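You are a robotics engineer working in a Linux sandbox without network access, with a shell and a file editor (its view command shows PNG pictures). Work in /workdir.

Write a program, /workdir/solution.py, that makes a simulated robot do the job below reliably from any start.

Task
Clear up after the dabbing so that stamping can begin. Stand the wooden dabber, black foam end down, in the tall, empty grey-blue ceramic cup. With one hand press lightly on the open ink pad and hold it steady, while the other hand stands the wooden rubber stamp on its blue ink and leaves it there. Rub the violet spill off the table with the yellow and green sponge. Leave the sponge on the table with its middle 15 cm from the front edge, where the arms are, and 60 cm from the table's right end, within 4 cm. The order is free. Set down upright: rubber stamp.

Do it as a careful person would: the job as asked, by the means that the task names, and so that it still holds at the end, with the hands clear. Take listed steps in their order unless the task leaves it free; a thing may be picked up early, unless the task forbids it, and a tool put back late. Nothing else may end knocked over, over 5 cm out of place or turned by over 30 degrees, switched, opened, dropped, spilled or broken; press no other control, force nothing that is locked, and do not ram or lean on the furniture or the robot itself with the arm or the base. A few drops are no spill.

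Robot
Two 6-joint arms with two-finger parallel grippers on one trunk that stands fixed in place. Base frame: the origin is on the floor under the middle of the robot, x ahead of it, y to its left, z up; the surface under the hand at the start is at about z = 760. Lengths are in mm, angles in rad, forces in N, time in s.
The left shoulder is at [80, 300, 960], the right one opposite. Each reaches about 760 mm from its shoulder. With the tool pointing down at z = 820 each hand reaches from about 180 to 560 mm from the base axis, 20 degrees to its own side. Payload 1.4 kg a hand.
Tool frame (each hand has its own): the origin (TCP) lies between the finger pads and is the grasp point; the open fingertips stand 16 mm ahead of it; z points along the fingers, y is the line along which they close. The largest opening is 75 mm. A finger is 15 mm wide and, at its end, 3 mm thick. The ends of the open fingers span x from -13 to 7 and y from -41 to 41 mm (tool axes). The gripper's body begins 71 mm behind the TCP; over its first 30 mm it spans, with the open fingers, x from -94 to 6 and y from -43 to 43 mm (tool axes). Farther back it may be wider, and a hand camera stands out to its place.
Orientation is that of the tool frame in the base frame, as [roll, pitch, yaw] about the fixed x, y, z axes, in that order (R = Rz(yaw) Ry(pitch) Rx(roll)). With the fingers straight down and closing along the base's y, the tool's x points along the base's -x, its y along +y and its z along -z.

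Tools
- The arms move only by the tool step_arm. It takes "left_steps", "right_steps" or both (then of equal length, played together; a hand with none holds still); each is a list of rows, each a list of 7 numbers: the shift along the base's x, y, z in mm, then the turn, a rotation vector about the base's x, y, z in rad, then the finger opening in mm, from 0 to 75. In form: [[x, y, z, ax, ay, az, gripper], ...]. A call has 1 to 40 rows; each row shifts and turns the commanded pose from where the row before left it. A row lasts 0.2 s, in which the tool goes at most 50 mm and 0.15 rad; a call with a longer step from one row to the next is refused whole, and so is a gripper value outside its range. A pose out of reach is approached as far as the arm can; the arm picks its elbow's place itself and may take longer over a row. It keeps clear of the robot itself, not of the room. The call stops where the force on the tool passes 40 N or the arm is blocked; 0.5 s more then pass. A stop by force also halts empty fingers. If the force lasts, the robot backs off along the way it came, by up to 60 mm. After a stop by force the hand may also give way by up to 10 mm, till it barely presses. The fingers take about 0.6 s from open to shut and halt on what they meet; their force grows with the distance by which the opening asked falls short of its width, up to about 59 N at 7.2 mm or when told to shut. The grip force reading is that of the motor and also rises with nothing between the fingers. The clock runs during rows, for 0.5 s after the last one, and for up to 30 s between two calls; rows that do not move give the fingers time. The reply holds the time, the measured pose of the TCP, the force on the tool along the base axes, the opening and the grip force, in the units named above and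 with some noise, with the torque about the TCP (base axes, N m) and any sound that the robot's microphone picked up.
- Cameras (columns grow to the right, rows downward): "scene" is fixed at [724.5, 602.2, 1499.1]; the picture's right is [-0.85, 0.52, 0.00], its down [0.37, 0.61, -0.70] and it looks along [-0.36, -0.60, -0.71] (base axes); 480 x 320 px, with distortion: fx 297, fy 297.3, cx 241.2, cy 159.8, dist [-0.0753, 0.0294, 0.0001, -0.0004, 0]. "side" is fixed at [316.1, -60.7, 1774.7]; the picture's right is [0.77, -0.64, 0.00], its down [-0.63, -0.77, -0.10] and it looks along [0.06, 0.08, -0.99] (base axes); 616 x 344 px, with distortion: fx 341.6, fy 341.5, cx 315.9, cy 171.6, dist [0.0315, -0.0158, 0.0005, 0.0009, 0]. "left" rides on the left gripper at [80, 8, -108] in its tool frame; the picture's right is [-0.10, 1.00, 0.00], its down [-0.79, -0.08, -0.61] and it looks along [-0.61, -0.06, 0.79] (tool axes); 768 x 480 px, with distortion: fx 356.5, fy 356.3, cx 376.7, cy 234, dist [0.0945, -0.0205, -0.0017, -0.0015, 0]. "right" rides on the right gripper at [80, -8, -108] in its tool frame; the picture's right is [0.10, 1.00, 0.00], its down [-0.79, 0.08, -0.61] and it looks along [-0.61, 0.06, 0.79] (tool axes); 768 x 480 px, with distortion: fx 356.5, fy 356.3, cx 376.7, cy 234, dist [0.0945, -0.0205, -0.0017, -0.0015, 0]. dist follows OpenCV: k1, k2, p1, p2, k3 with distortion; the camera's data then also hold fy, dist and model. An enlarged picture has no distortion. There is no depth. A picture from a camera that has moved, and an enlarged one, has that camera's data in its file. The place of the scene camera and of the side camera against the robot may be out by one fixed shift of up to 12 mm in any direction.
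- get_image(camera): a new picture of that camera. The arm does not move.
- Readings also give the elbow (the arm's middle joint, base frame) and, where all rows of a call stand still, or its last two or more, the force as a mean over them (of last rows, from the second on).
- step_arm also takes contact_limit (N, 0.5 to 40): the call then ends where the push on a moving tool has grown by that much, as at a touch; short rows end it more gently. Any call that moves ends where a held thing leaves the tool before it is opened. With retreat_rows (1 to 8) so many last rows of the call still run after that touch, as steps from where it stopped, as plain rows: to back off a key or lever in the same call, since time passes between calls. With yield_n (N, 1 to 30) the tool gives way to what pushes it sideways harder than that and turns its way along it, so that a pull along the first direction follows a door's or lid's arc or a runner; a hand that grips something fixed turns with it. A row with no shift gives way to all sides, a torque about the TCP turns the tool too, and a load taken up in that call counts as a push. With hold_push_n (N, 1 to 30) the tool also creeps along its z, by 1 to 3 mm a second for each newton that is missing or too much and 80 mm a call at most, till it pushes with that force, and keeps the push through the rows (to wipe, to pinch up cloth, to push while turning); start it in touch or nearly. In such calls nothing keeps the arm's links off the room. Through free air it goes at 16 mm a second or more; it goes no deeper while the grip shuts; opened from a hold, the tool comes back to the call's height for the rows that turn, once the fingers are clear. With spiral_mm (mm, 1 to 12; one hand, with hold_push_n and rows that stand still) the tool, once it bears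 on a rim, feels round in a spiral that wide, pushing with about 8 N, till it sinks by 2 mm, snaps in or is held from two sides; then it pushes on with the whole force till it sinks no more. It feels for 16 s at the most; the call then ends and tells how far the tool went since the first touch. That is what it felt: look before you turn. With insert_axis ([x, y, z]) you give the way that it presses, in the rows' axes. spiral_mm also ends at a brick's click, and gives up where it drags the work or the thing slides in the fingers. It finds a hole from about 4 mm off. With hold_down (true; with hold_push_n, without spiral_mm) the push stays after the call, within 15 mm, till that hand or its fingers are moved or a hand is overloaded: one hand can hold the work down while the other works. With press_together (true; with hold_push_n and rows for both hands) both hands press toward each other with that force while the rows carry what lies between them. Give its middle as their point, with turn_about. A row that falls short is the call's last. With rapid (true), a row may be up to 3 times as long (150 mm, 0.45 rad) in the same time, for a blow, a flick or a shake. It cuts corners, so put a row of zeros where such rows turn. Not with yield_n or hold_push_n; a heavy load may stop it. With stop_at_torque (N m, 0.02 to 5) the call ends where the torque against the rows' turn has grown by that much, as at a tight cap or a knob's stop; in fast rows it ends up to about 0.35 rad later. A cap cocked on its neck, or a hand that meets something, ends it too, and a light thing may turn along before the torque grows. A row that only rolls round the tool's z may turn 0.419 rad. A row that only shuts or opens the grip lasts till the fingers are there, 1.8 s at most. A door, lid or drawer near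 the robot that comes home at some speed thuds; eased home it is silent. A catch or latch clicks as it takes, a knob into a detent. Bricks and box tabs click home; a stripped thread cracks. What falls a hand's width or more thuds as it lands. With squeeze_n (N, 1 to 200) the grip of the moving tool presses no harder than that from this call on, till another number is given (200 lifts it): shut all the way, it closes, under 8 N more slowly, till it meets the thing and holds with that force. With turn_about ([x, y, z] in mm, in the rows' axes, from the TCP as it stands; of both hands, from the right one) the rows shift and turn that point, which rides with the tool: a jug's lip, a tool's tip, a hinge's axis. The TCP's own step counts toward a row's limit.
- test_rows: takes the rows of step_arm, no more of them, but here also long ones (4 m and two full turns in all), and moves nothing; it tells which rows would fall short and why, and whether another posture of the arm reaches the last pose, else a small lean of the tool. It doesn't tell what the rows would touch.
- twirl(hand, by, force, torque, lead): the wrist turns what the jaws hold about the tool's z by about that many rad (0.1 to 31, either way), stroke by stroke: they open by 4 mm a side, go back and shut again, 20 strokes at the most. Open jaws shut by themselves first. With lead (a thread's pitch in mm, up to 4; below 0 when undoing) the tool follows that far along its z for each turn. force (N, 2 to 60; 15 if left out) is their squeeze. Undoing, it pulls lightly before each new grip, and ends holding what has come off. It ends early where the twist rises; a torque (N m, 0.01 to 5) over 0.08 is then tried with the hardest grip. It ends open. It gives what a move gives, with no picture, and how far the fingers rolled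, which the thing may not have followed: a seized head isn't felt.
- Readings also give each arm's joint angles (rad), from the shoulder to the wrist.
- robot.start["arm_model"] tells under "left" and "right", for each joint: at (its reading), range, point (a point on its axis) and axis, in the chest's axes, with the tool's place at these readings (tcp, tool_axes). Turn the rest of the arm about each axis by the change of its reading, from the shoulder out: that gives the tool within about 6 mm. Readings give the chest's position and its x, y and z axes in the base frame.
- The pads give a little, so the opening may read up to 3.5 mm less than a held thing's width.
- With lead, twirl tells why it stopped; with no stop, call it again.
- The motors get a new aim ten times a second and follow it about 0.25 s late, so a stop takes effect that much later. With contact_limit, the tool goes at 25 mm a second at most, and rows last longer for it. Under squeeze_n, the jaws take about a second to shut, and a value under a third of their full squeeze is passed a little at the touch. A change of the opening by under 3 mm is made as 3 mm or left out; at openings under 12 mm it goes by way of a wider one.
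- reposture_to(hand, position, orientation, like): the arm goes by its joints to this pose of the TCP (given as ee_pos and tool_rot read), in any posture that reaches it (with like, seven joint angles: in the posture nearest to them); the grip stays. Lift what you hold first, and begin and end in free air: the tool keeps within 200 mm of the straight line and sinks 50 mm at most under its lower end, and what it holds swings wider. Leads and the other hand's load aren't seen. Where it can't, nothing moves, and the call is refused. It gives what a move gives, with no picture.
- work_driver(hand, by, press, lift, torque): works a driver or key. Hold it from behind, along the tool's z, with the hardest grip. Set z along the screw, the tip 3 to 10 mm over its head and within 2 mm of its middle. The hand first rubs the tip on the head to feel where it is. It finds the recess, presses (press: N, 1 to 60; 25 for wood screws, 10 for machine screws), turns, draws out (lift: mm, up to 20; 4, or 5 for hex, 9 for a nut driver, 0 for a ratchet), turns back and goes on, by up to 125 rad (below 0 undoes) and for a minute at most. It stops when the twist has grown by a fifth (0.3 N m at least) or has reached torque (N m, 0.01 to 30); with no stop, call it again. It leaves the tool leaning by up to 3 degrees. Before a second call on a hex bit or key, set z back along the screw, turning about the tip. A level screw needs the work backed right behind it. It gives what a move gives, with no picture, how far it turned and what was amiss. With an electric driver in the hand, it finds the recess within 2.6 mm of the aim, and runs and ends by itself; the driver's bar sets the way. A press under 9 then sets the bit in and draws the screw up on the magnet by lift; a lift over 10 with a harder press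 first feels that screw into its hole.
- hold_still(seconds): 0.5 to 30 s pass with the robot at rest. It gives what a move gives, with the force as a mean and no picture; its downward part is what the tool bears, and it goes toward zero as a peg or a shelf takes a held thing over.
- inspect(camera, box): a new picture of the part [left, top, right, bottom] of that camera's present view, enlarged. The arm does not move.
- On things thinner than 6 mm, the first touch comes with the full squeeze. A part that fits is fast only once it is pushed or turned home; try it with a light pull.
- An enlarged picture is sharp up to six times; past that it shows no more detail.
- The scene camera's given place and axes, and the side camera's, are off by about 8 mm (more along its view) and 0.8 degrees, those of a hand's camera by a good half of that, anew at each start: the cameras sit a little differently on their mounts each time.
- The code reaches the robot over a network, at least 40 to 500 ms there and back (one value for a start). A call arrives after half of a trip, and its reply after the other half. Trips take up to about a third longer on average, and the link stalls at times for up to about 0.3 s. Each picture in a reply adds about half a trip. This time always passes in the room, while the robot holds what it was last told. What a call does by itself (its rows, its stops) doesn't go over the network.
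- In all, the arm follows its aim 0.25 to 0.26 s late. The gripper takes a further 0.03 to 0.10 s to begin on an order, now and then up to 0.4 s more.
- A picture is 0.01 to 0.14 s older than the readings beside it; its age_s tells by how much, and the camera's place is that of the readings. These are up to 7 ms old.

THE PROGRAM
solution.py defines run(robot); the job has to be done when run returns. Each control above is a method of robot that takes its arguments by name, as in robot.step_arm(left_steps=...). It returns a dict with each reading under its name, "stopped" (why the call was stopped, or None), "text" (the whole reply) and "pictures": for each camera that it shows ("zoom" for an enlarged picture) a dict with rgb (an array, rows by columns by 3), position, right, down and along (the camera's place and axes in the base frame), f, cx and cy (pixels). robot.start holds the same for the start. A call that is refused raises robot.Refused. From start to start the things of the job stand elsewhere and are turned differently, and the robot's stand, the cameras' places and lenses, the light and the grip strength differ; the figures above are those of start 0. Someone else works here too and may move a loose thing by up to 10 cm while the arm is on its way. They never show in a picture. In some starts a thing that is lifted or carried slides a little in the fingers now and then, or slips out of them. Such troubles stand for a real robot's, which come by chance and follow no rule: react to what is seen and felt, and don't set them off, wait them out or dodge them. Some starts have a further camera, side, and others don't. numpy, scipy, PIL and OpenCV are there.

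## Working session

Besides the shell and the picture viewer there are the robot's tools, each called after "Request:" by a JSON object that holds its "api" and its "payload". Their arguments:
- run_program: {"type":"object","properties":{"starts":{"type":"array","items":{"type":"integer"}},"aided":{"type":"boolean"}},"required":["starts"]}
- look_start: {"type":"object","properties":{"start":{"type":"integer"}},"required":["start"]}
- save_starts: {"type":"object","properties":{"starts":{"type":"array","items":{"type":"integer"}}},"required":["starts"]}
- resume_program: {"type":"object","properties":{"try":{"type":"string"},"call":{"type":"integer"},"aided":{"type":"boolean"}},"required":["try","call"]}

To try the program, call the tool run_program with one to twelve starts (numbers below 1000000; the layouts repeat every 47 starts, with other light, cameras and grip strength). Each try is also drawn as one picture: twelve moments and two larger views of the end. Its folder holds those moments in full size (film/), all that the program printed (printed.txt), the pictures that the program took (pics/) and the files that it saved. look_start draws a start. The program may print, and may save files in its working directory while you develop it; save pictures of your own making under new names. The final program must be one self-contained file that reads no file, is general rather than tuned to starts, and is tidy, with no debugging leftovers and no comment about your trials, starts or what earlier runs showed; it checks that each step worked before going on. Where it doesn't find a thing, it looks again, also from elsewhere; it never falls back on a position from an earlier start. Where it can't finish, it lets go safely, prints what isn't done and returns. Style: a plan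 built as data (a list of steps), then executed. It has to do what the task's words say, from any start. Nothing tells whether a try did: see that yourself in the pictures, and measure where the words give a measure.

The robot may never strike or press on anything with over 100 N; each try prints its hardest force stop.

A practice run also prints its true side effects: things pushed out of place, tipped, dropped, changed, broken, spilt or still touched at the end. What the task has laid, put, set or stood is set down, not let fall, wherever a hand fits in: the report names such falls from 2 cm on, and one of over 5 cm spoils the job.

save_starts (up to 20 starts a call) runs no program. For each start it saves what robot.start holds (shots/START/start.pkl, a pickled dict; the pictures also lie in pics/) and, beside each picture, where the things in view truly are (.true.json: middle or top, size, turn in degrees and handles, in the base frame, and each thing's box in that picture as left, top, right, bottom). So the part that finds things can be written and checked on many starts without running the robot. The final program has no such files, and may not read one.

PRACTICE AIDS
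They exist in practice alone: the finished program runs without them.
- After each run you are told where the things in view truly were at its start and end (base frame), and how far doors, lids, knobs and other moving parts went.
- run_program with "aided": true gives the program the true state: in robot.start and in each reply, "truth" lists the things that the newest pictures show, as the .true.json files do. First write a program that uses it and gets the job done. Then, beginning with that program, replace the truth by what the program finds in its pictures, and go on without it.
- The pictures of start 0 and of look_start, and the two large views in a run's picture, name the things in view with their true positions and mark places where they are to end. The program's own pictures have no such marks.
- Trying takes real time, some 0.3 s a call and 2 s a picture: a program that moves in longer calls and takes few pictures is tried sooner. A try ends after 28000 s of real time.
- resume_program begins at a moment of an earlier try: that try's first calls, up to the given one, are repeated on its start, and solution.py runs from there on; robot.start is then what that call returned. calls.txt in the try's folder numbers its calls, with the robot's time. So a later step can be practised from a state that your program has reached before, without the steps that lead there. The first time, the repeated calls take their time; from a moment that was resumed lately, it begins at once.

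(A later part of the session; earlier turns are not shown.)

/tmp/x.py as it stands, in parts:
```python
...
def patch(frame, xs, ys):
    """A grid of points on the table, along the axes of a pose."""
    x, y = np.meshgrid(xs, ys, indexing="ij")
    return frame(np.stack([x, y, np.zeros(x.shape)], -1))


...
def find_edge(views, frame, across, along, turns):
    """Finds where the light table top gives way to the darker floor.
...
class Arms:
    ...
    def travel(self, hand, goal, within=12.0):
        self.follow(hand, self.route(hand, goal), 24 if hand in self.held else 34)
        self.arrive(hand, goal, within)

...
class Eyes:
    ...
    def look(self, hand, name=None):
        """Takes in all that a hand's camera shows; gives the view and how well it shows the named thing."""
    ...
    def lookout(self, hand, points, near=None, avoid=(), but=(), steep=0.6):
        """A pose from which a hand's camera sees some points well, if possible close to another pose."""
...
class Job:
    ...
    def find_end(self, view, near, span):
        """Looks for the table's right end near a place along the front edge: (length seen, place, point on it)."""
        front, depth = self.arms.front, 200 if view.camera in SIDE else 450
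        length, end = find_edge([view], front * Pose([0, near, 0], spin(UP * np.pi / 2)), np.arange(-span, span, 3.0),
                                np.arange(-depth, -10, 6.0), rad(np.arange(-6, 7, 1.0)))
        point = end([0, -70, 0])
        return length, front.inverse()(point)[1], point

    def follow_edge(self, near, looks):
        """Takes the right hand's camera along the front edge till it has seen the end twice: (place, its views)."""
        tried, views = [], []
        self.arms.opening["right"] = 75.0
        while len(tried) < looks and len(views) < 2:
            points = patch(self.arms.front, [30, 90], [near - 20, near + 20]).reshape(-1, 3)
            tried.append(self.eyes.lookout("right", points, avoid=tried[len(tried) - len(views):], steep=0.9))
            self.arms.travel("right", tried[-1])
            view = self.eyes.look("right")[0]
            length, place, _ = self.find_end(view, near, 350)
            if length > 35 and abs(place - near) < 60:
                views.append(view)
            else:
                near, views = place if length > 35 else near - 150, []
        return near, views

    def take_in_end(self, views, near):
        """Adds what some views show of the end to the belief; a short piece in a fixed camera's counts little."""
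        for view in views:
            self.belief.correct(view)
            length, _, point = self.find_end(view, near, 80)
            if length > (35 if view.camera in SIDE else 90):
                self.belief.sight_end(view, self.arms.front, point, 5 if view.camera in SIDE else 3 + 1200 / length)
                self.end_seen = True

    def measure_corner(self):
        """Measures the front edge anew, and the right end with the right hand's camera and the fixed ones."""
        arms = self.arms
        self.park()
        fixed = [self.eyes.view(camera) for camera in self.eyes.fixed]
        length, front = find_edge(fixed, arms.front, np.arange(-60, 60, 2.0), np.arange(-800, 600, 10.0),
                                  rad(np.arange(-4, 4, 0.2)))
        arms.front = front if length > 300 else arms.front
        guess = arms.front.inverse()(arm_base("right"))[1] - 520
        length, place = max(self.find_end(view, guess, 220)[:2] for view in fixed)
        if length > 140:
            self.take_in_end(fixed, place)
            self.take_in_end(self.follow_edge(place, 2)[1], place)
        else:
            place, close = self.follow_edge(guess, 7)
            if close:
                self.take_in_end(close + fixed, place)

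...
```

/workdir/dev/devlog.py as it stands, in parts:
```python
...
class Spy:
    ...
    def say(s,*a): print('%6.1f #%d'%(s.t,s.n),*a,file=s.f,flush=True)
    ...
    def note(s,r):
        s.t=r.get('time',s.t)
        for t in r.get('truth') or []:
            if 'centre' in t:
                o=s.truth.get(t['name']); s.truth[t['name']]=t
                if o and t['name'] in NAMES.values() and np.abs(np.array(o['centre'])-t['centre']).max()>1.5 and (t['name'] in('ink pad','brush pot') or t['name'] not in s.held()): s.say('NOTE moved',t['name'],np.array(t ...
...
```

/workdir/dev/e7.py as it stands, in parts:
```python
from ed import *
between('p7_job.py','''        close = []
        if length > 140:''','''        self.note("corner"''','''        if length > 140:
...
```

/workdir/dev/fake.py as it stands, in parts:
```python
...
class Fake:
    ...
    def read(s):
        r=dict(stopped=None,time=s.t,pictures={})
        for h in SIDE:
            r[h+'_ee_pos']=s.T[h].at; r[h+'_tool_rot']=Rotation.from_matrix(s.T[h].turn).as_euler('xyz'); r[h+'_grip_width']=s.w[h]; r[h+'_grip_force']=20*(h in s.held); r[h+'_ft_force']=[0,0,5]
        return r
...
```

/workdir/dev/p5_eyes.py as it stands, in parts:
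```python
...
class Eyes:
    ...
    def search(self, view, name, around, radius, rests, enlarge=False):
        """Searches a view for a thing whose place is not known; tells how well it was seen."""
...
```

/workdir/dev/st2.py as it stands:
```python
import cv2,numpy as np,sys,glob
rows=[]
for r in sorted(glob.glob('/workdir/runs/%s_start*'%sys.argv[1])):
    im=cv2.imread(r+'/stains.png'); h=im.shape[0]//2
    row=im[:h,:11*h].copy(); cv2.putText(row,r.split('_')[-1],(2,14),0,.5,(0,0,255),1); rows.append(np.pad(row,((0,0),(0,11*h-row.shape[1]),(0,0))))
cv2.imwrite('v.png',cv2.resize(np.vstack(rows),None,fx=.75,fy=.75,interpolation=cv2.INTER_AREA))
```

View /workdir/dev/v.png

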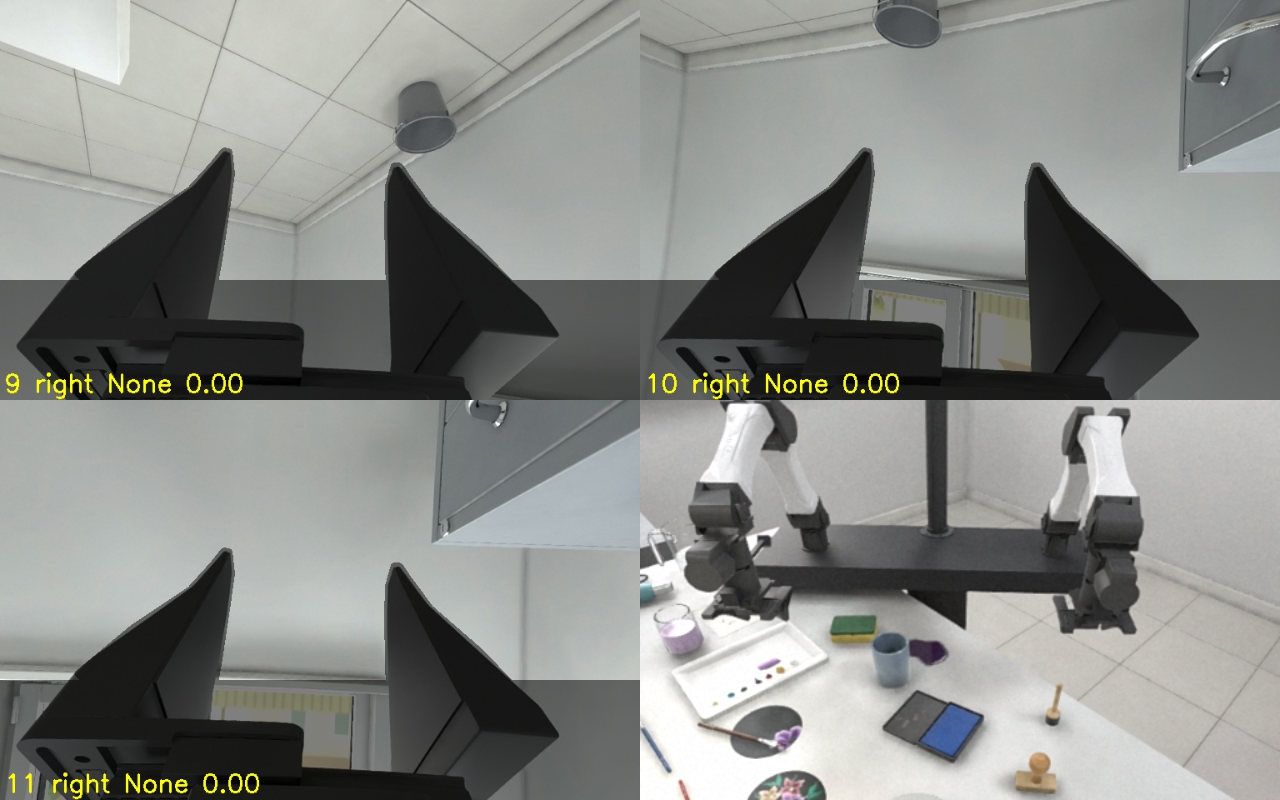

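```bash
cd /workdir/dev; python3 - <<'EOF'
import glob,re,numpy as np
rows=[]
for f in sorted(glob.glob('../runs/0[34]*/log.txt')):
    L=open(f).read().split('\n')
    ends=[re.search(r'NOTE end (\w+) ([\d.]+) \[(.*)\]',l) for l in L]; ends=[(m[1],float(m[2]),np.array(m[3].split(),float)) for m in ends if m]
    c=[re.search(r'NOTE corner \(array\(\[(.*?)\]',l) for l in L]; c=[m for m in c if m]
    if not c or not ends: continue
    c=np.array(c[0][1].split(','),float)
    fx=[e for e in ends[:2] if e[0]!='right']; b=max(fx,key=lambda e:e[1])
    rows.append((round(b[1]),round(np.linalg.norm(b[2]-c)-70),f[8:-8],sum(e[0]=='right' for e in ends)))
rows.sort(); print(len(rows)); print([r for r in rows if r[0]<=140]); print([r for r in rows if r[0]>140 and abs(r[1])>15])
EOF
grep -n "^def overhead" -A10 p3b_table.py | cut -d- -f2-
```

```text
89
[(0, 5, '031_start136', 2), (0, 5, '032_start136', 2), (0, 6, '048_start300090', 4), (0, 8, '044_start300079', 4), (0, 13, '030_start121', 2), (0, 45, '037_start300049', 5), (0, 144, '030_start136', 2), (1, 175, '030_start138', 2), (8, 130, '037_start300053', 4), (15, 176, '037_start300057', 4), (15, 177, '037_start300059', 4), (16, 180, '036_start128', 4), (18, 193, '031_start128', 2), (23, 121, '041_start300068', 4), (24, 171, '030_start137', 2), (27, 85, '030_start139', 2), (27, 176, '048_start300091', 4), (30, 164, '047_start300072', 4), (31, 170, '044_start300072', 4), (42, 118, '037_start300050', 4), (59, 1, '041_start300066', 5), (83, -1, '036_start129', 5), (102, 12, '035_start20022', 3), (104, 5, '036_start20022', 5), (138, 0, '035_start77777', 3), (138, 1, '036_start77777', 5), (140, 2, '044_start300078', 5), (140, 4, '047_start300078', 4)]
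[]
12:def overhead(view, image, points):
    """What a view's image holds at points on the table, and which of them it shows."""
    pixels = view.project(points)
    ahead = (points - view.eye.at) @ view.eye.turn[:, 2] > 0.45 * norm(points - view.eye.at, axis=-1)
    return view.sample(image, pixels), ahead & (view.sample(view.open, pixels) > 0.99)


def find_edge(views, frame, across, along, turns):
    """Finds where the light table top gives way to the darker floor.

    Tries lines near the frame's y axis, with the table toward its x. Gives the length of edge seen
```

```bash
cd /workdir/dev; python3 - <<'EOF'
def sub(f,a,b):
    s=open(f).read(); assert s.count(a)==1,(f,a,s.count(a)); open(f,'w').write(s.replace(a,b))
s=open('p7_job.py').read()
i=s.index('    def follow_edge('); j=s.index('    def take_in_end(')
s=s[:i]+'''    def front_shown(self, view, place):
        """Whether a view shows the front edge at a place along it."""
        length, _ = find_edge([view], self.arms.front, np.arange(-45, 45, 3.0), place + np.arange(-30, 31, 4.0), [0.0])
        self.note("front shown", place, length)
        return length > 15

    def follow_edge(self, near, looks):
        """Takes the right hand's camera along the front edge till it has seen the end twice: (place, its views).

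        A line counts as the end only if the front edge runs up to it. Where there is no front edge, the hand
        has gone too far.
        """
        tried, views = [], []
        self.arms.opening["right"] = 75.0
        while len(tried) < looks and len(views) < 2:
            points = patch(self.arms.front, [30, 90], [near - 20, near + 20]).reshape(-1, 3)
            tried.append(self.eyes.lookout("right", points, avoid=tried[len(tried) - len(views):], steep=0.9))
            self.arms.travel("right", tried[-1])
            view = self.eyes.look("right")[0]
            length, place, _ = self.find_end(view, near, 350)
            found = length > 35 and self.front_shown(view, place + 40)
            if found and abs(place - near) < 60:
                views.append(view)
            elif found:
                near, views = place, []
            elif not views:
                near += -130 if self.front_shown(view, near) else 100
        return near, views

'''+s[j:]
open('p7_job.py','w').write(s)
sub('p7_job.py','self.follow_edge(guess, 7)','self.follow_edge(place if length > 55 else guess, 7)')
open('devlog.py','a').write('''    if 'guess' in spy.cfg:
        Job=G['Job']; fe=Job.find_end; fo=Job.follow_edge; off=spy.rng.choice(spy.cfg['guess'])
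        Job.find_end=lambda s,view,near,span: fe(s,view,near,span) if view.camera=='right' else (0,near,None)
        Job.follow_edge=lambda s,near,looks: (spy.say('NOTE guess off',off),fo(s,near+off,looks))[1]
''')
EOF
echo "dict(guess=[-130,0,150],plan=['LOOK','CORNER'])" > cfg.txt; python3 build.py /tmp/x.py
```

```text
2099 lines; longer than 120: []
```

Request:
{"api": "run_program", "payload": {"starts": [300083,300130,300091,300086,300076], "aided": true}}

```text
start 300083: the program ran to its end; ended at 76 s after 49 calls; force stops 0; side effects: none; picture: runs/049_start300083/film.png
truly, at the start (base frame, mm): varnish dabber middle [542.0, 240.0, 810.0], turned 114.0 degrees; brush pot middle [438.0, -58.0, 807.0], turned -137.0 degrees; rubber stamp middle [677.0, 195.0, 799.0], turned -95.0 degrees; ink pad middle [560.0, 30.0, 768.0], turned 152.0 degrees; ink pad top [577.0, 62.0, 774.0], turned 152.0 degrees; sponge middle [303.0, -161.0, 776.0]; craft table top [557.0, -204.0, 760.0], turned -135.0 degrees; paint palette middle [422.0, -347.0, 765.0], turned -134.0 degrees; half-painted disc middle [585.0, -258.0, 761.0], turned -33.0 degrees; brown flat brush middle [600.0, -305.0, 765.0], turned 76.0 degrees; rinse jar middle [357.0, -520.0, 805.0], turned -135.0 degrees; paint rag middle [227.0, -461.0, 761.0], its own corners [[217.0, -357.0, 761.0], [127.0, -475.0, 763.0], [237.0, -565.0, 767.0], [331.0, -453.0, 762.0]], 100% lying open; brown flat brush bristles middle [621.0, -222.0, 766.0], turned to 0.2 degrees (shut 0.0, open 65.0); blue round brush bristles middle [569.0, -504.0, 764.0], turned to 0.3 degrees (shut 0.0, open 65.0); blue round brush middle [627.0, -441.0, 764.0], turned -132.0 degrees; blue paint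 pot lid middle [672.0, -517.0, 827.0], turned -145.0 degrees
truly, at the end (base frame, mm): varnish dabber middle [542.0, 240.0, 810.0], turned 114.0 degrees; brush pot middle [438.0, -58.0, 807.0], turned -137.0 degrees; rubber stamp middle [677.0, 195.0, 799.0], turned -95.0 degrees; ink pad middle [560.0, 30.0, 768.0], turned 152.0 degrees; ink pad top [577.0, 62.0, 774.0], turned 152.0 degrees; sponge middle [303.0, -161.0, 776.0]; craft table top [557.0, -204.0, 760.0], turned -135.0 degrees; paint rag middle [227.0, -461.0, 761.0], its own corners [[217.0, -357.0, 761.0], [127.0, -475.0, 763.0], [237.0, -565.0, 767.0], [331.0, -453.0, 762.0]], 100% lying open; paint palette middle [422.0, -347.0, 765.0], turned -134.0 degrees; rinse jar middle [357.0, -520.0, 805.0], turned -135.0 degrees; half-painted disc middle [585.0, -258.0, 761.0], turned -33.0 degrees; brown flat brush middle [600.0, -305.0, 765.0], turned 76.0 degrees; water jug middle [42.0, -651.0, 832.0], turned -75.0 degrees; brown flat brush bristles middle [621.0, -222.0, 766.0], turned to 0.2 degrees (shut 0.0, open 65.0); blue round brush middle [627.0, -441.0, 764.0], turned -132.0 degrees
truly, parts that move: brown flat brush bristles turns from 0 (shut) to 65 (open) degrees: 0.2 at the start, 0.2 to 0.2 on the way, 0.2 at the end; blue round brush bristles turns from 0 (shut) to 65 (open) degrees: 0.3 at the start, 0.3 to 0.3 on the way, 0.3 at the end
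not done: measure the table's right front corner

start 300130: the program ran to its end; ended at 73 s after 49 calls; force stops 0; side effects: none; picture: runs/049_start300130/film.png
truly, at the start (base frame, mm): varnish dabber middle [542.0, 240.0, 810.0], turned 114.0 degrees; brush pot middle [438.0, -58.0, 807.0], turned -137.0 degrees; rubber stamp middle [677.0, 195.0, 799.0], turned -95.0 degrees; ink pad middle [560.0, 30.0, 768.0], turned 152.0 degrees; ink pad top [577.0, 62.0, 774.0], turned 152.0 degrees; sponge middle [303.0, -161.0, 776.0]; craft table top [557.0, -204.0, 760.0], turned -135.0 degrees; paint palette middle [422.0, -347.0, 765.0], turned -134.0 degrees; half-painted disc middle [585.0, -258.0, 761.0], turned -33.0 degrees; brown flat brush middle [600.0, -305.0, 765.0], turned 76.0 degrees; rinse jar middle [357.0, -520.0, 805.0], turned -135.0 degrees; paint rag middle [227.0, -461.0, 761.0], its own corners [[217.0, -357.0, 761.0], [127.0, -475.0, 763.0], [237.0, -565.0, 767.0], [331.0, -453.0, 762.0]], 100% lying open; brown flat brush bristles middle [621.0, -222.0, 766.0], turned to 0.2 degrees (shut 0.0, open 65.0); blue round brush bristles middle [569.0, -504.0, 764.0], turned to 0.3 degrees (shut 0.0, open 65.0); blue round brush middle [627.0, -441.0, 764.0], turned -132.0 degrees; blue paint pot lid middle [672.0, -517.0, 827.0], turned -145.0 degrees
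truly, at the end (base frame, mm): varnish dabber middle [542.0, 240.0, 810.0], turned 114.0 degrees; brush pot middle [438.0, -58.0, 807.0], turned -137.0 degrees; rubber stamp middle [677.0, 195.0, 799.0], turned -95.0 degrees; ink pad middle [560.0, 30.0, 768.0], turned 152.0 degrees; ink pad top [577.0, 62.0, 774.0], turned 152.0 degrees; sponge middle [303.0, -161.0, 776.0]; craft table top [557.0, -204.0, 760.0], turned -135.0 degrees; paint rag middle [227.0, -461.0, 761.0], its own corners [[217.0, -357.0, 761.0], [127.0, -475.0, 763.0], [237.0, -565.0, 767.0], [331.0, -453.0, 762.0]], 100% lying open; paint palette middle [422.0, -347.0, 765.0], turned -134.0 degrees; rinse jar middle [357.0, -520.0, 805.0], turned -135.0 degrees; half-painted disc middle [585.0, -258.0, 761.0], turned -33.0 degrees; brown flat brush middle [600.0, -305.0, 765.0], turned 76.0 degrees; water jug middle [42.0, -651.0, 832.0], turned -75.0 degrees; brown flat brush bristles middle [621.0, -222.0, 766.0], turned to 0.2 degrees (shut 0.0, open 65.0); blue round brush middle [627.0, -441.0, 764.0], turned -132.0 degrees
truly, parts that move: brown flat brush bristles turns from 0 (shut) to 65 (open) degrees: 0.2 at the start, 0.2 to 0.2 on the way, 0.2 at the end; blue round brush bristles turns from 0 (shut) to 65 (open) degrees: 0.3 at the start, 0.3 to 0.3 on the way, 0.3 at the end
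not done: measure the table's right front corner

start 300091: the program ran to its end; ended at 73 s after 54 calls; force stops 0; side effects: none; picture: runs/049_start300091/film.png
truly, at the start (base frame, mm): varnish dabber middle [405.0, 166.0, 810.0], turned 12.0 degrees; brush pot middle [603.0, -32.0, 807.0], turned 103.0 degrees; rubber stamp middle [384.0, 237.0, 799.0], turned -69.0 degrees; ink pad middle [615.0, 114.0, 768.0], turned -15.0 degrees; ink pad top [606.0, 79.0, 774.0], turned -15.0 degrees; sponge middle [558.0, -230.0, 776.0]; craft table top [738.0, -50.0, 760.0], turned -90.0 degrees; yellow wide brush middle [710.0, 409.0, 765.0], turned 3.0 degrees; paint rag middle [687.0, -466.0, 761.0], its own corners [[606.0, -399.0, 761.0], [625.0, -546.0, 763.0], [767.0, -531.0, 767.0], [754.0, -386.0, 762.0]], 100% lying open; turntable plate middle [750.0, 280.0, 801.0], turned to -0.0 degrees (shut 0.0, open 360.0); paint palette middle [744.0, -247.0, 765.0], turned -89.0 degrees; painting turntable middle [750.0, 280.0, 776.0], turned -90.0 degrees; old silver disc middle [690.0, 530.0, 761.0], turned -78.0 degrees; yellow wide brush bristles middle [803.0, 414.0, 766.0], turned to 0.3 degrees (shut 0.0, open 65.0); rinse jar middle [820.0, -415.0, 805.0], turned -90.0 degrees
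truly, at the end (base frame, mm): varnish dabber middle [405.0, 166.0, 810.0], turned 12.0 degrees; brush pot middle [603.0, -32.0, 807.0], turned 103.0 degrees; rubber stamp middle [384.0, 237.0, 799.0], turned -69.0 degrees; ink pad middle [615.0, 114.0, 768.0], turned -15.0 degrees; ink pad top [606.0, 79.0, 774.0], turned -15.0 degrees; sponge middle [558.0, -230.0, 776.0]; craft table top [738.0, -50.0, 760.0], turned -90.0 degrees
truly, parts that move: turntable plate turns from 0 (shut) to 360 (open) degrees: -0 at the start, -0 to -0 on the way, -0 at the end; yellow wide brush bristles turns from 0 (shut) to 65 (open) degrees: 0.3 at the start, 0.3 to 0.3 on the way, 0.3 at the end
not done: measure the table's right front corner

start 300086: the program ran to its end; ended at 28 s after 25 calls; force stops 0; side effects: none; picture: runs/049_start300086/film.png
truly, at the start (base frame, mm): varnish dabber middle [449.0, 155.0, 810.0], turned 111.0 degrees; brush pot middle [693.0, -24.0, 807.0], turned 112.0 degrees; rubber stamp middle [605.0, 285.0, 799.0], turned -16.0 degrees; ink pad middle [584.0, 139.0, 768.0], turned 84.0 degrees; ink pad top [620.0, 135.0, 774.0], turned 84.0 degrees; sponge middle [524.0, -328.0, 776.0]; craft table top [788.0, -100.0, 760.0], turned -90.0 degrees; yellow wide brush middle [760.0, 359.0, 765.0], turned 3.0 degrees; paint palette middle [794.0, -297.0, 765.0], turned -89.0 degrees; paint rag middle [737.0, -516.0, 761.0], its own corners [[656.0, -449.0, 761.0], [675.0, -596.0, 763.0], [817.0, -581.0, 767.0], [804.0, -436.0, 762.0]], 100% lying open; turntable plate middle [800.0, 230.0, 801.0], turned to -0.0 degrees (shut 0.0, open 360.0); painting turntable middle [800.0, 230.0, 776.0], turned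 -90.0 degrees
truly, at the end (base frame, mm): varnish dabber middle [449.0, 155.0, 810.0], turned 111.0 degrees; brush pot middle [693.0, -24.0, 807.0], turned 112.0 degrees; rubber stamp middle [605.0, 285.0, 799.0], turned -16.0 degrees; ink pad middle [584.0, 139.0, 768.0], turned 84.0 degrees; ink pad top [620.0, 135.0, 774.0], turned 84.0 degrees; sponge middle [524.0, -328.0, 776.0]; craft table top [788.0, -100.0, 760.0], turned -90.0 degrees
truly, parts that move: turntable plate turns from 0 (shut) to 360 (open) degrees: -0 at the start, -0 to -0 on the way, -0 at the end

start 300076: the program ran to its end; ended at 36 s after 33 calls; force stops 0; side effects: none; picture: runs/049_start300076/film.png
truly, at the start (base frame, mm): varnish dabber middle [469.0, 172.0, 810.0], turned -59.0 degrees; brush pot middle [669.0, 63.0, 807.0], turned -93.0 degrees; rubber stamp middle [407.0, 318.0, 799.0], turned 120.0 degrees; ink pad middle [642.0, 187.0, 768.0], turned 80.0 degrees; ink pad top [678.0, 181.0, 774.0], turned 80.0 degrees; sponge middle [519.0, -115.0, 776.0]; craft table top [738.0, 0.0, 760.0], turned -90.0 degrees; paint rag middle [687.0, -416.0, 761.0], its own corners [[606.0, -349.0, 761.0], [625.0, -496.0, 763.0], [767.0, -481.0, 767.0], [754.0, -336.0, 762.0]], 100% lying open; turntable plate middle [750.0, 330.0, 801.0], turned to -0.0 degrees (shut 0.0, open 360.0); painting turntable middle [750.0, 330.0, 776.0], turned -90.0 degrees; yellow wide brush middle [710.0, 459.0, 765.0], turned 3.0 degrees; paint palette middle [744.0, -197.0, 765.0], turned -89.0 degrees; old silver disc middle [690.0, 580.0, 761.0], turned -78.0 degrees; rinse jar middle [820.0, -365.0, 805.0], turned -90.0 degrees
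truly, at the end (base frame, mm): varnish dabber middle [469.0, 172.0, 810.0], turned -59.0 degrees; brush pot middle [669.0, 63.0, 807.0], turned -93.0 degrees; rubber stamp middle [407.0, 318.0, 799.0], turned 120.0 degrees; ink pad middle [642.0, 187.0, 768.0], turned 80.0 degrees; ink pad top [678.0, 181.0, 774.0], turned 80.0 degrees; sponge middle [519.0, -115.0, 776.0]; craft table top [738.0, 0.0, 760.0], turned -90.0 degrees
truly, parts that move: turntable plate turns from 0 (shut) to 360 (open) degrees: -0 at the start, -0 to -0 on the way, -0 at the end
```

```bash
cd /workdir/runs; for d in 049_*; do echo == $d; grep -E "NOTE (end|front|corner|guess|SETB)" $d/log.txt | head -12 | cut -c13-110; done; python3 - <<'EOF'
import cv2,glob,numpy as np
ims=[]
for r in('049_start300083','049_start300091','049_start300076'):
    f=sorted(glob.glob('/workdir/runs/%s/look*.jpg'%r))[2:5]
    ims.append(np.hstack([cv2.resize(cv2.imread(x),(480,300)) for x in f]))
cv2.imwrite('/workdir/dev/v.png',np.vstack(ims))
EOF
```

```text
== 049_start300076
OTE front 1215.8500328063965 [335.   0. 760.] -0.3999999999999968
OTE guess off -130
OTE end right 31.30684862136841 [ 397.3 -977.8  760. ]
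OTE front shown -951.9125357935579 3.8108834743499758
OTE end right 95.05203895568847 [ 402.  -804.1  760. ]
OTE front shown -763.6473169233261 0.0
OTE front shown -851.9125357935579 0.0
OTE end right 69.54463577270508 [ 395.  -805.3  760. ]
OTE front shown -764.8345885962062 0.0
OTE front shown -751.9125357935579 0.0
OTE end right 167.062939453125 [ 383.7 -804.8  760. ]
OTE front shown -764.4297249460617 0.03426944613456726
== 049_start300083
OTE front 737.3110151290894 [353.6 146.4 760. ] -45.20000000000001
OTE guess off 0
OTE end right 57.90264644622803 [-441.4 -749.4  760. ]
OTE front shown -1155.3484169438116 0.12559213638305664
OTE front shown -1042.8858035250269 9.854105265438557
OTE end right 130.32848110198975 [-233.2 -533.8  760. ]
OTE front shown -855.671141097223 0.0
OTE front shown -942.8858035250269 16.967548179626462
OTE end right 97.47708492279054 [-436.  -742.1  760. ]
OTE front shown -1146.372174690067 0.0
OTE front shown -1072.8858035250269 0.0662355956621468
OTE end right 94.67749557495118 [-304.3 -607.7  760. ]
== 049_start300086
OTE front 1766.0660247802734 [395.   0. 760.] 0.4000000000000039
OTE guess off 0
OTE end right 184.59793395996095 [ 467.5 -932.5  760. ]
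OTE front shown -893.0280952341344 56.88484191894531
OTE end right 187.26638259887696 [ 470.7 -948.4  760. ]
OTE front shown -908.8842529490814 64.0
OTE end right 173.2162010192871 [ 471.6 -940.5  760. ]
OTE front shown -901.0280952341345 57.61268615722656
OTE end right 187.97675170898438 [ 470.7 -948.4  760. ]
OTE end right 172.4800712585449 [ 471.6 -940.5  760. ]
OTE corner (array([ 401.5, -936.3,  760. ]), array([ 547.3, -335.3,  760. ])) 18.237290745596862
== 049_start300091
OTE front 630.4087295532227 [333.  -0. 760.] 3.552713678800501e-15
OTE guess off 150
OTE end right 69.97150783538818 [ 403. -843.  760.]
OTE front shown -803.0 62.39493293762207
OTE end right 105.85029315948486 [ 403. -842.  760.]
OTE front shown -802.0 0.0
OTE front shown -843.0 0.0
OTE end right 83.34737434387208 [ 403. -841.  760.]
OTE front shown -801.0 0.0
OTE front shown -743.0 0.0
OTE end right 158.01845626831056 [ 409.8 -837.4  760. ]
OTE front shown -797.4370281535868 0.02021759618073702
== 049_start300130
OTE front 963.0515480041504 [348. 152. 760.] -45.00000000000001
OTE guess off 150
OTE end right 138.44279251098632 [-232.6 -527.5  760. ]
OTE front shown -851.037501932279 3.2
OTE front shown -893.2590180780453 16.52186155319214
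OTE end right 97.2460807800293 [-439.2 -738.1  760. ]
OTE front shown -1146.0123716330836 0.0
OTE front shown -1023.2590180780453 0.5747940599918365
OTE end right 126.13236579895019 [-233.  -527.1  760. ]
OTE front shown -851.0420710775873 0.0
OTE front shown -923.2590180780453 17.01689624786377
OTE end right 97.69342460632323 [-424.9 -722.7  760. ]
```

View /workdir/dev/v.png

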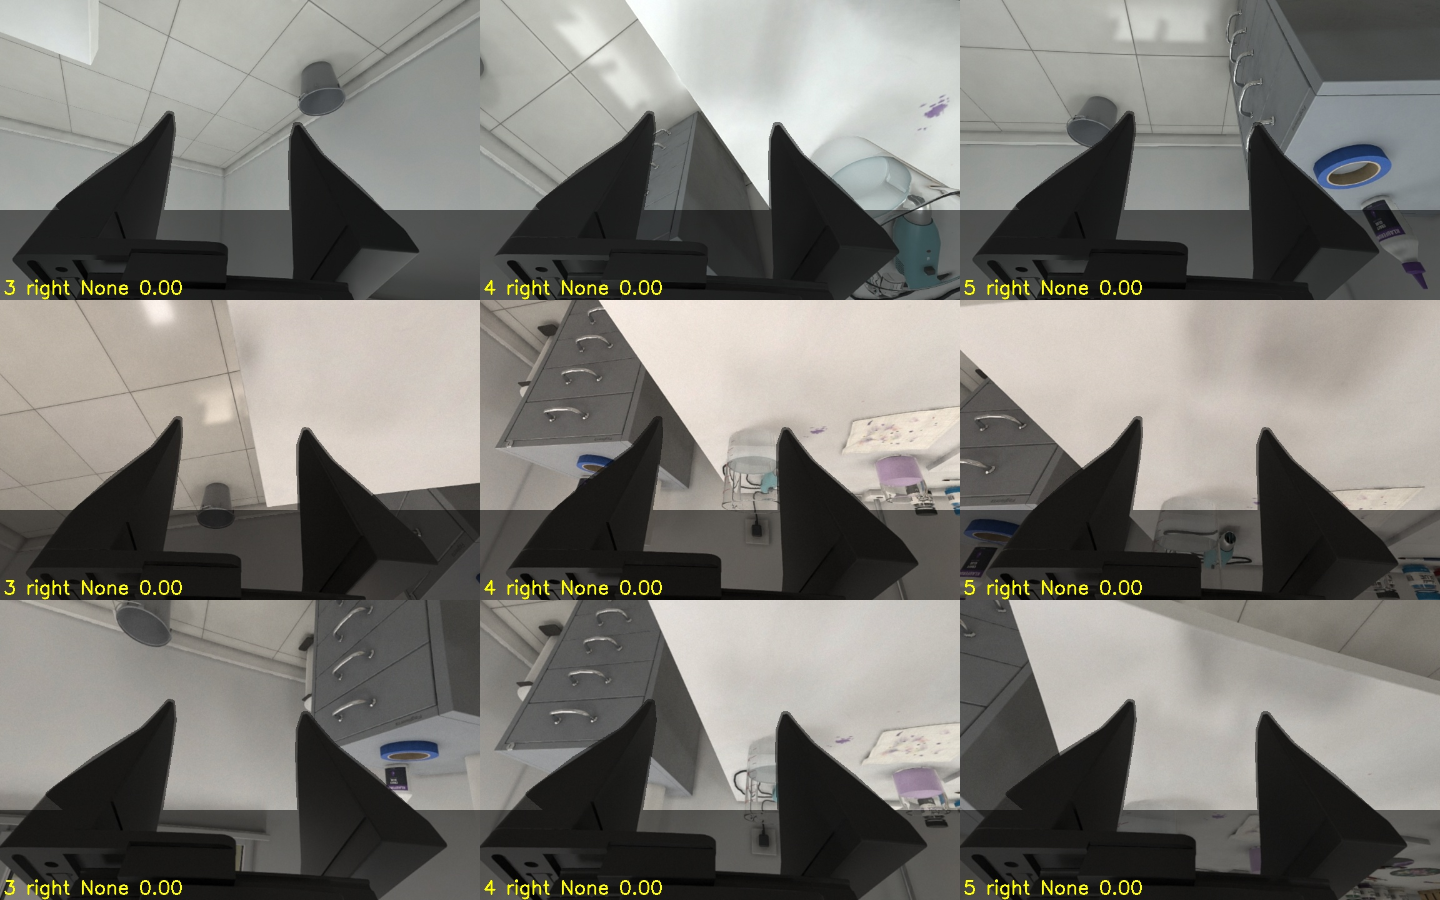

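```bash
cd /workdir/dev; python3 - <<'EOF'
def sub(f,a,b):
    s=open(f).read(); assert s.count(a)==1,(f,a,s.count(a)); open(f,'w').write(s.replace(a,b))
s=open('p7_job.py').read()
i=s.index('    def front_shown('); j=s.index('    def take_in_end(')
s=s[:i]+'''    def follow_edge(self, near, looks):
        """Takes the right hand's camera outward along the front edge till it has seen the end twice.

        Gives the end's place and the views that show it.
        """
        tried, views = [], []
        self.arms.opening["right"] = 75.0
        for _ in range(looks):
            points = patch(self.arms.front, [30, 90], [near - 20, near + 20]).reshape(-1, 3)
            try:
                tried.append(self.eyes.lookout("right", points, avoid=tried, steep=0.9))
            except Setback:
                break
            self.arms.travel("right", tried[-1])
            view = self.eyes.look("right")[0]
            length, place, _ = self.find_end(view, near, 350)
            if length > 35 and abs(place - near) < 60:
                views.append(view)
            elif not views:
                near, tried = place if length > 35 else near - 130, []
            if len(views) == 2:
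                break
        return near, views

'''+s[j:]
open('p7_job.py','w').write(s)
sub('p7_job.py','''            place, close = self.follow_edge(place if length > 55 else guess, 7)
            if close:
                self.take_in_end(close + fixed, place)
''','''            found, close = self.follow_edge(place if length > 55 else guess + 150, 7)
            if close or length > 70:
                self.take_in_end(close + fixed, found if close else place)
''')
sub('p7_job.py','else 90):','else 70):')
EOF
echo "dict(guess=[0],plan=['LOOK','CORNER'])" > cfg.txt; python3 build.py /tmp/x.py; grep -n "def sight_end" -A16 p3_find.py
```

```text
2095 lines; longer than 120: []
132:    def sight_end(self, view, front, point, inexact):
133-        """Takes in that a view shows the table's right end at a point; the end is counted along the front edge."""
134-        ray, way = point - view.eye.at, front.turn[:, 1]
135-        effect = (way - UP * (way @ ray) / ray[2]) @ self.effect(view, point)[:3]
136-        effect[self.slot["end"]] = 1
137-        expected = effect @ self.covariance @ effect + (norm(ray) / ray[2] / view.scale(point)) ** 2 + inexact ** 2
138-        gain = self.covariance @ effect / expected
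139-        self.covariance = self.covariance - np.outer(gain, gain) * expected
140-        self.amend(gain * (front.inverse()(point)[1] - self.end))
141-
142-    def sight(self, view, name):
143-        """Looks for a thing where it is expected; if it is there, takes that in and tells how well it was seen."""
144-        parts, pose, middle = SHAPES[name], self.things[name], self.middle(name)
145-        self.correct(view)
146-        effect = self.effect(view, middle)
147-        effect[:, self.slot[name]] = np.eye(6)[:, [0, 1, 5]]
148-        along = np.append(middle - view.eye.at, np.zeros(3)) * 0.015
```

Request:
{"api": "run_program", "payload": {"starts": [300083,300091,300086,300076], "aided": true}}

```text
start 300083: the program ran to its end; ended at 28 s after 22 calls; force stops 0; side effects: none; picture: runs/050_start300083/film.png
truly, at the start (base frame, mm): varnish dabber middle [542.0, 240.0, 810.0], turned 114.0 degrees; brush pot middle [438.0, -58.0, 807.0], turned -137.0 degrees; rubber stamp middle [677.0, 195.0, 799.0], turned -95.0 degrees; ink pad middle [560.0, 30.0, 768.0], turned 152.0 degrees; ink pad top [577.0, 62.0, 774.0], turned 152.0 degrees; sponge middle [303.0, -161.0, 776.0]; craft table top [557.0, -204.0, 760.0], turned -135.0 degrees; paint palette middle [422.0, -347.0, 765.0], turned -134.0 degrees; half-painted disc middle [585.0, -258.0, 761.0], turned -33.0 degrees; brown flat brush middle [600.0, -305.0, 765.0], turned 76.0 degrees; rinse jar middle [357.0, -520.0, 805.0], turned -135.0 degrees; paint rag middle [227.0, -461.0, 761.0], its own corners [[217.0, -357.0, 761.0], [127.0, -475.0, 763.0], [237.0, -565.0, 767.0], [331.0, -453.0, 762.0]], 100% lying open; brown flat brush bristles middle [621.0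, -222.0, 766.0], turned to 0.2 degrees (shut 0.0, open 65.0); blue round brush bristles middle [569.0, -504.0, 764.0], turned to 0.3 degrees (shut 0.0, open 65.0); blue round brush middle [627.0, -441.0, 764.0], turned -132.0 degrees; blue paint pot lid middle [672.0, -517.0, 827.0], turned -145.0 degrees
truly, at the end (base frame, mm): varnish dabber middle [542.0, 240.0, 810.0], turned 114.0 degrees; brush pot middle [438.0, -58.0, 807.0], turned -137.0 degrees; rubber stamp middle [677.0, 195.0, 799.0], turned -95.0 degrees; ink pad middle [560.0, 30.0, 768.0], turned 152.0 degrees; ink pad top [577.0, 62.0, 774.0], turned 152.0 degrees; sponge middle [303.0, -161.0, 776.0]; craft table top [557.0, -204.0, 760.0], turned -135.0 degrees; paint rag middle [227.0, -461.0, 761.0], its own corners [[217.0, -357.0, 761.0], [127.0, -475.0, 763.0], [237.0, -565.0, 767.0], [331.0, -453.0, 762.0]], 100% lying open; paint palette middle [422.0, -347.0, 765.0], turned -134.0 degrees; rinse jar middle [357.0, -520.0, 805.0], turned -135.0 degrees; half-painted disc middle [585.0, -258.0, 761.0], turned -33.0 degrees; brown flat brush middle [600.0, -305.0, 765.0], turned 76.0 degrees; water jug middle [42.0, -651.0, 832.0], turned -75.0 degrees; brown flat brush bristles middle [621.0, -222.0, 766.0], turned to 0.2 degrees (shut 0.0, open 65.0); blue round brush middle [627.0, -441.0, 764.0], turned -132.0 degrees
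truly, parts that move: brown flat brush bristles turns from 0 (shut) to 65 (open) degrees: 0.2 at the start, 0.2 to 0.2 on the way, 0.2 at the end; blue round brush bristles turns from 0 (shut) to 65 (open) degrees: 0.3 at the start, 0.3 to 0.3 on the way, 0.3 at the end

start 300091: the program ran to its end; ended at 27 s after 24 calls; force stops 0; side effects: none; picture: runs/050_start300091/film.png
truly, at the start (base frame, mm): varnish dabber middle [405.0, 166.0, 810.0], turned 12.0 degrees; brush pot middle [603.0, -32.0, 807.0], turned 103.0 degrees; rubber stamp middle [384.0, 237.0, 799.0], turned -69.0 degrees; ink pad middle [615.0, 114.0, 768.0], turned -15.0 degrees; ink pad top [606.0, 79.0, 774.0], turned -15.0 degrees; sponge middle [558.0, -230.0, 776.0]; craft table top [738.0, -50.0, 760.0], turned -90.0 degrees; yellow wide brush middle [710.0, 409.0, 765.0], turned 3.0 degrees; paint rag middle [687.0, -466.0, 761.0], its own corners [[606.0, -399.0, 761.0], [625.0, -546.0, 763.0], [767.0, -531.0, 767.0], [754.0, -386.0, 762.0]], 100% lying open; turntable plate middle [750.0, 280.0, 801.0], turned to -0.0 degrees (shut 0.0, open 360.0); paint palette middle [744.0, -247.0, 765.0], turned -89.0 degrees; painting turntable middle [750.0, 280.0, 776.0], turned -90.0 degrees; old silver disc middle [690.0, 530.0, 761.0], turned -78.0 degrees; yellow wide brush bristles middle [803.0, 414.0, 766.0], turned to 0.3 degrees (shut 0.0, open 65.0); rinse jar middle [820.0, -415.0, 805.0], turned -90.0 degrees
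truly, at the end (base frame, mm): varnish dabber middle [405.0, 166.0, 810.0], turned 12.0 degrees; brush pot middle [603.0, -32.0, 807.0], turned 103.0 degrees; rubber stamp middle [384.0, 237.0, 799.0], turned -69.0 degrees; ink pad middle [615.0, 114.0, 768.0], turned -15.0 degrees; ink pad top [606.0, 79.0, 774.0], turned -15.0 degrees; sponge middle [558.0, -230.0, 776.0]; craft table top [738.0, -50.0, 760.0], turned -90.0 degrees
truly, parts that move: turntable plate turns from 0 (shut) to 360 (open) degrees: -0 at the start, -0 to -0 on the way, -0 at the end; yellow wide brush bristles turns from 0 (shut) to 65 (open) degrees: 0.3 at the start, 0.3 to 0.3 on the way, 0.3 at the end

start 300086: the program ran to its end; ended at 28 s after 25 calls; force stops 0; side effects: none; picture: runs/050_start300086/film.png
truly, at the start (base frame, mm): varnish dabber middle [449.0, 155.0, 810.0], turned 111.0 degrees; brush pot middle [693.0, -24.0, 807.0], turned 112.0 degrees; rubber stamp middle [605.0, 285.0, 799.0], turned -16.0 degrees; ink pad middle [584.0, 139.0, 768.0], turned 84.0 degrees; ink pad top [620.0, 135.0, 774.0], turned 84.0 degrees; sponge middle [524.0, -328.0, 776.0]; craft table top [788.0, -100.0, 760.0], turned -90.0 degrees; yellow wide brush middle [760.0, 359.0, 765.0], turned 3.0 degrees; paint palette middle [794.0, -297.0, 765.0], turned -89.0 degrees; paint rag middle [737.0, -516.0, 761.0], its own corners [[656.0, -449.0, 761.0], [675.0, -596.0, 763.0], [817.0, -581.0, 767.0], [804.0, -436.0, 762.0]], 100% lying open; turntable plate middle [800.0, 230.0, 801.0], turned to -0.0 degrees (shut 0.0, open 360.0); painting turntable middle [800.0, 230.0, 776.0], turned -90.0 degrees
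truly, at the end (base frame, mm): varnish dabber middle [449.0, 155.0, 810.0], turned 111.0 degrees; brush pot middle [693.0, -24.0, 807.0], turned 112.0 degrees; rubber stamp middle [605.0, 285.0, 799.0], turned -16.0 degrees; ink pad middle [584.0, 139.0, 768.0], turned 84.0 degrees; ink pad top [620.0, 135.0, 774.0], turned 84.0 degrees; sponge middle [524.0, -328.0, 776.0]; craft table top [788.0, -100.0, 760.0], turned -90.0 degrees
truly, parts that move: turntable plate turns from 0 (shut) to 360 (open) degrees: -0 at the start, -0 to -0 on the way, -0 at the end

start 300076: the program ran to its end; ended at 26 s after 26 calls; force stops 0; side effects: none; picture: runs/050_start300076/film.png
truly, at the start (base frame, mm): varnish dabber middle [469.0, 172.0, 810.0], turned -59.0 degrees; brush pot middle [669.0, 63.0, 807.0], turned -93.0 degrees; rubber stamp middle [407.0, 318.0, 799.0], turned 120.0 degrees; ink pad middle [642.0, 187.0, 768.0], turned 80.0 degrees; ink pad top [678.0, 181.0, 774.0], turned 80.0 degrees; sponge middle [519.0, -115.0, 776.0]; craft table top [738.0, 0.0, 760.0], turned -90.0 degrees; paint rag middle [687.0, -416.0, 761.0], its own corners [[606.0, -349.0, 761.0], [625.0, -496.0, 763.0], [767.0, -481.0, 767.0], [754.0, -336.0, 762.0]], 100% lying open; turntable plate middle [750.0, 330.0, 801.0], turned to -0.0 degrees (shut 0.0, open 360.0); painting turntable middle [750.0, 330.0, 776.0], turned -90.0 degrees; yellow wide brush middle [710.0, 459.0, 765.0], turned 3.0 degrees; paint palette middle [744.0, -197.0, 765.0], turned -89.0 degrees; old silver disc middle [690.0, 580.0, 761.0], turned -78.0 degrees; rinse jar middle [820.0, -365.0, 805.0], turned -90.0 degrees
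truly, at the end (base frame, mm): varnish dabber middle [469.0, 172.0, 810.0], turned -59.0 degrees; brush pot middle [669.0, 63.0, 807.0], turned -93.0 degrees; rubber stamp middle [407.0, 318.0, 799.0], turned 120.0 degrees; ink pad middle [642.0, 187.0, 768.0], turned 80.0 degrees; ink pad top [678.0, 181.0, 774.0], turned 80.0 degrees; sponge middle [519.0, -115.0, 776.0]; craft table top [738.0, 0.0, 760.0], turned -90.0 degrees
truly, parts that move: turntable plate turns from 0 (shut) to 360 (open) degrees: -0 at the start, -0 to -0 on the way, -0 at the end
```

```bash
cd /workdir/runs; for d in 050_*; do echo == $d; grep -E "NOTE (end|corner|SETB)" $d/log.txt | head -12 | cut -c13-110; done
```

```text
== 050_start300076
OTE end right 66.1717474937439 [ 387.1 -814.9  760. ]
OTE end right 134.25919647216796 [ 399.9 -809.9  760. ]
OTE end right 46.8878059387207 [ 400.  -805.6  760. ]
OTE end right 134.25919647216796 [ 399.9 -809.9  760. ]
OTE end right 46.96776609420777 [ 400.  -805.6  760. ]
OTE corner (array([ 329.4, -805.2,  760. ]), array([ 483.6, -206.2,  760. ])) 9.912587368682507
== 050_start300083
OTE end right 124.723637008667 [-230.8 -532.6  760. ]
OTE end right 126.35559539794923 [-233.2 -535.2  760. ]
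OTE end right 126.41108551025391 [-232.3 -534.3  760. ]
OTE end right 126.18789253234863 [-233.2 -535.2  760. ]
OTE corner (array([-282.2, -485. ,  760. ]), array([ 249.3, -168.7,  760. ])) 8.227352617748059
== 050_start300086
OTE end right 66.64238204956054 [ 458.1 -924.6  760. ]
OTE end right 188.88685569763186 [ 470.6 -945.1  760. ]
OTE end right 171.09246368408202 [ 471.3 -942.7  760. ]
OTE end right 187.17777786254882 [ 470.3 -946.3  760. ]
OTE end right 170.44636459350585 [ 471.3 -942.7  760. ]
OTE corner (array([ 401.6, -940.9,  760. ]), array([ 547.4, -339.9,  760. ])) 18.277501085238832
== 050_start300091
OTE end right 54.336189875006674 [ 402.1 -841.2  760. ]
OTE end right 102.64707412719727 [ 402.1 -842.   760. ]
OTE end right 168.7475315093994 [ 402.3 -846.8  760. ]
OTE end right 102.64707412719727 [ 402.1 -842.   760. ]
OTE end right 169.630415725708 [ 402.3 -846.8  760. ]
OTE corner (array([ 332.1, -842.8,  760. ]), array([ 484.2, -243.4,  760. ])) 13.845982432359655
```

```bash
cd /workdir/dev; echo "dict()" > cfg.txt; mkdir -p bak/b28 && cp p*_*.py bak/b28/; python3 st2.py 048; python3 -c "
import cv2; im=cv2.imread('v.png'); cv2.imwrite('v.png',cv2.resize(im,None,fx=.7,fy=.7,interpolation=cv2.INTER_AREA))"
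```

```text
(no output)
```

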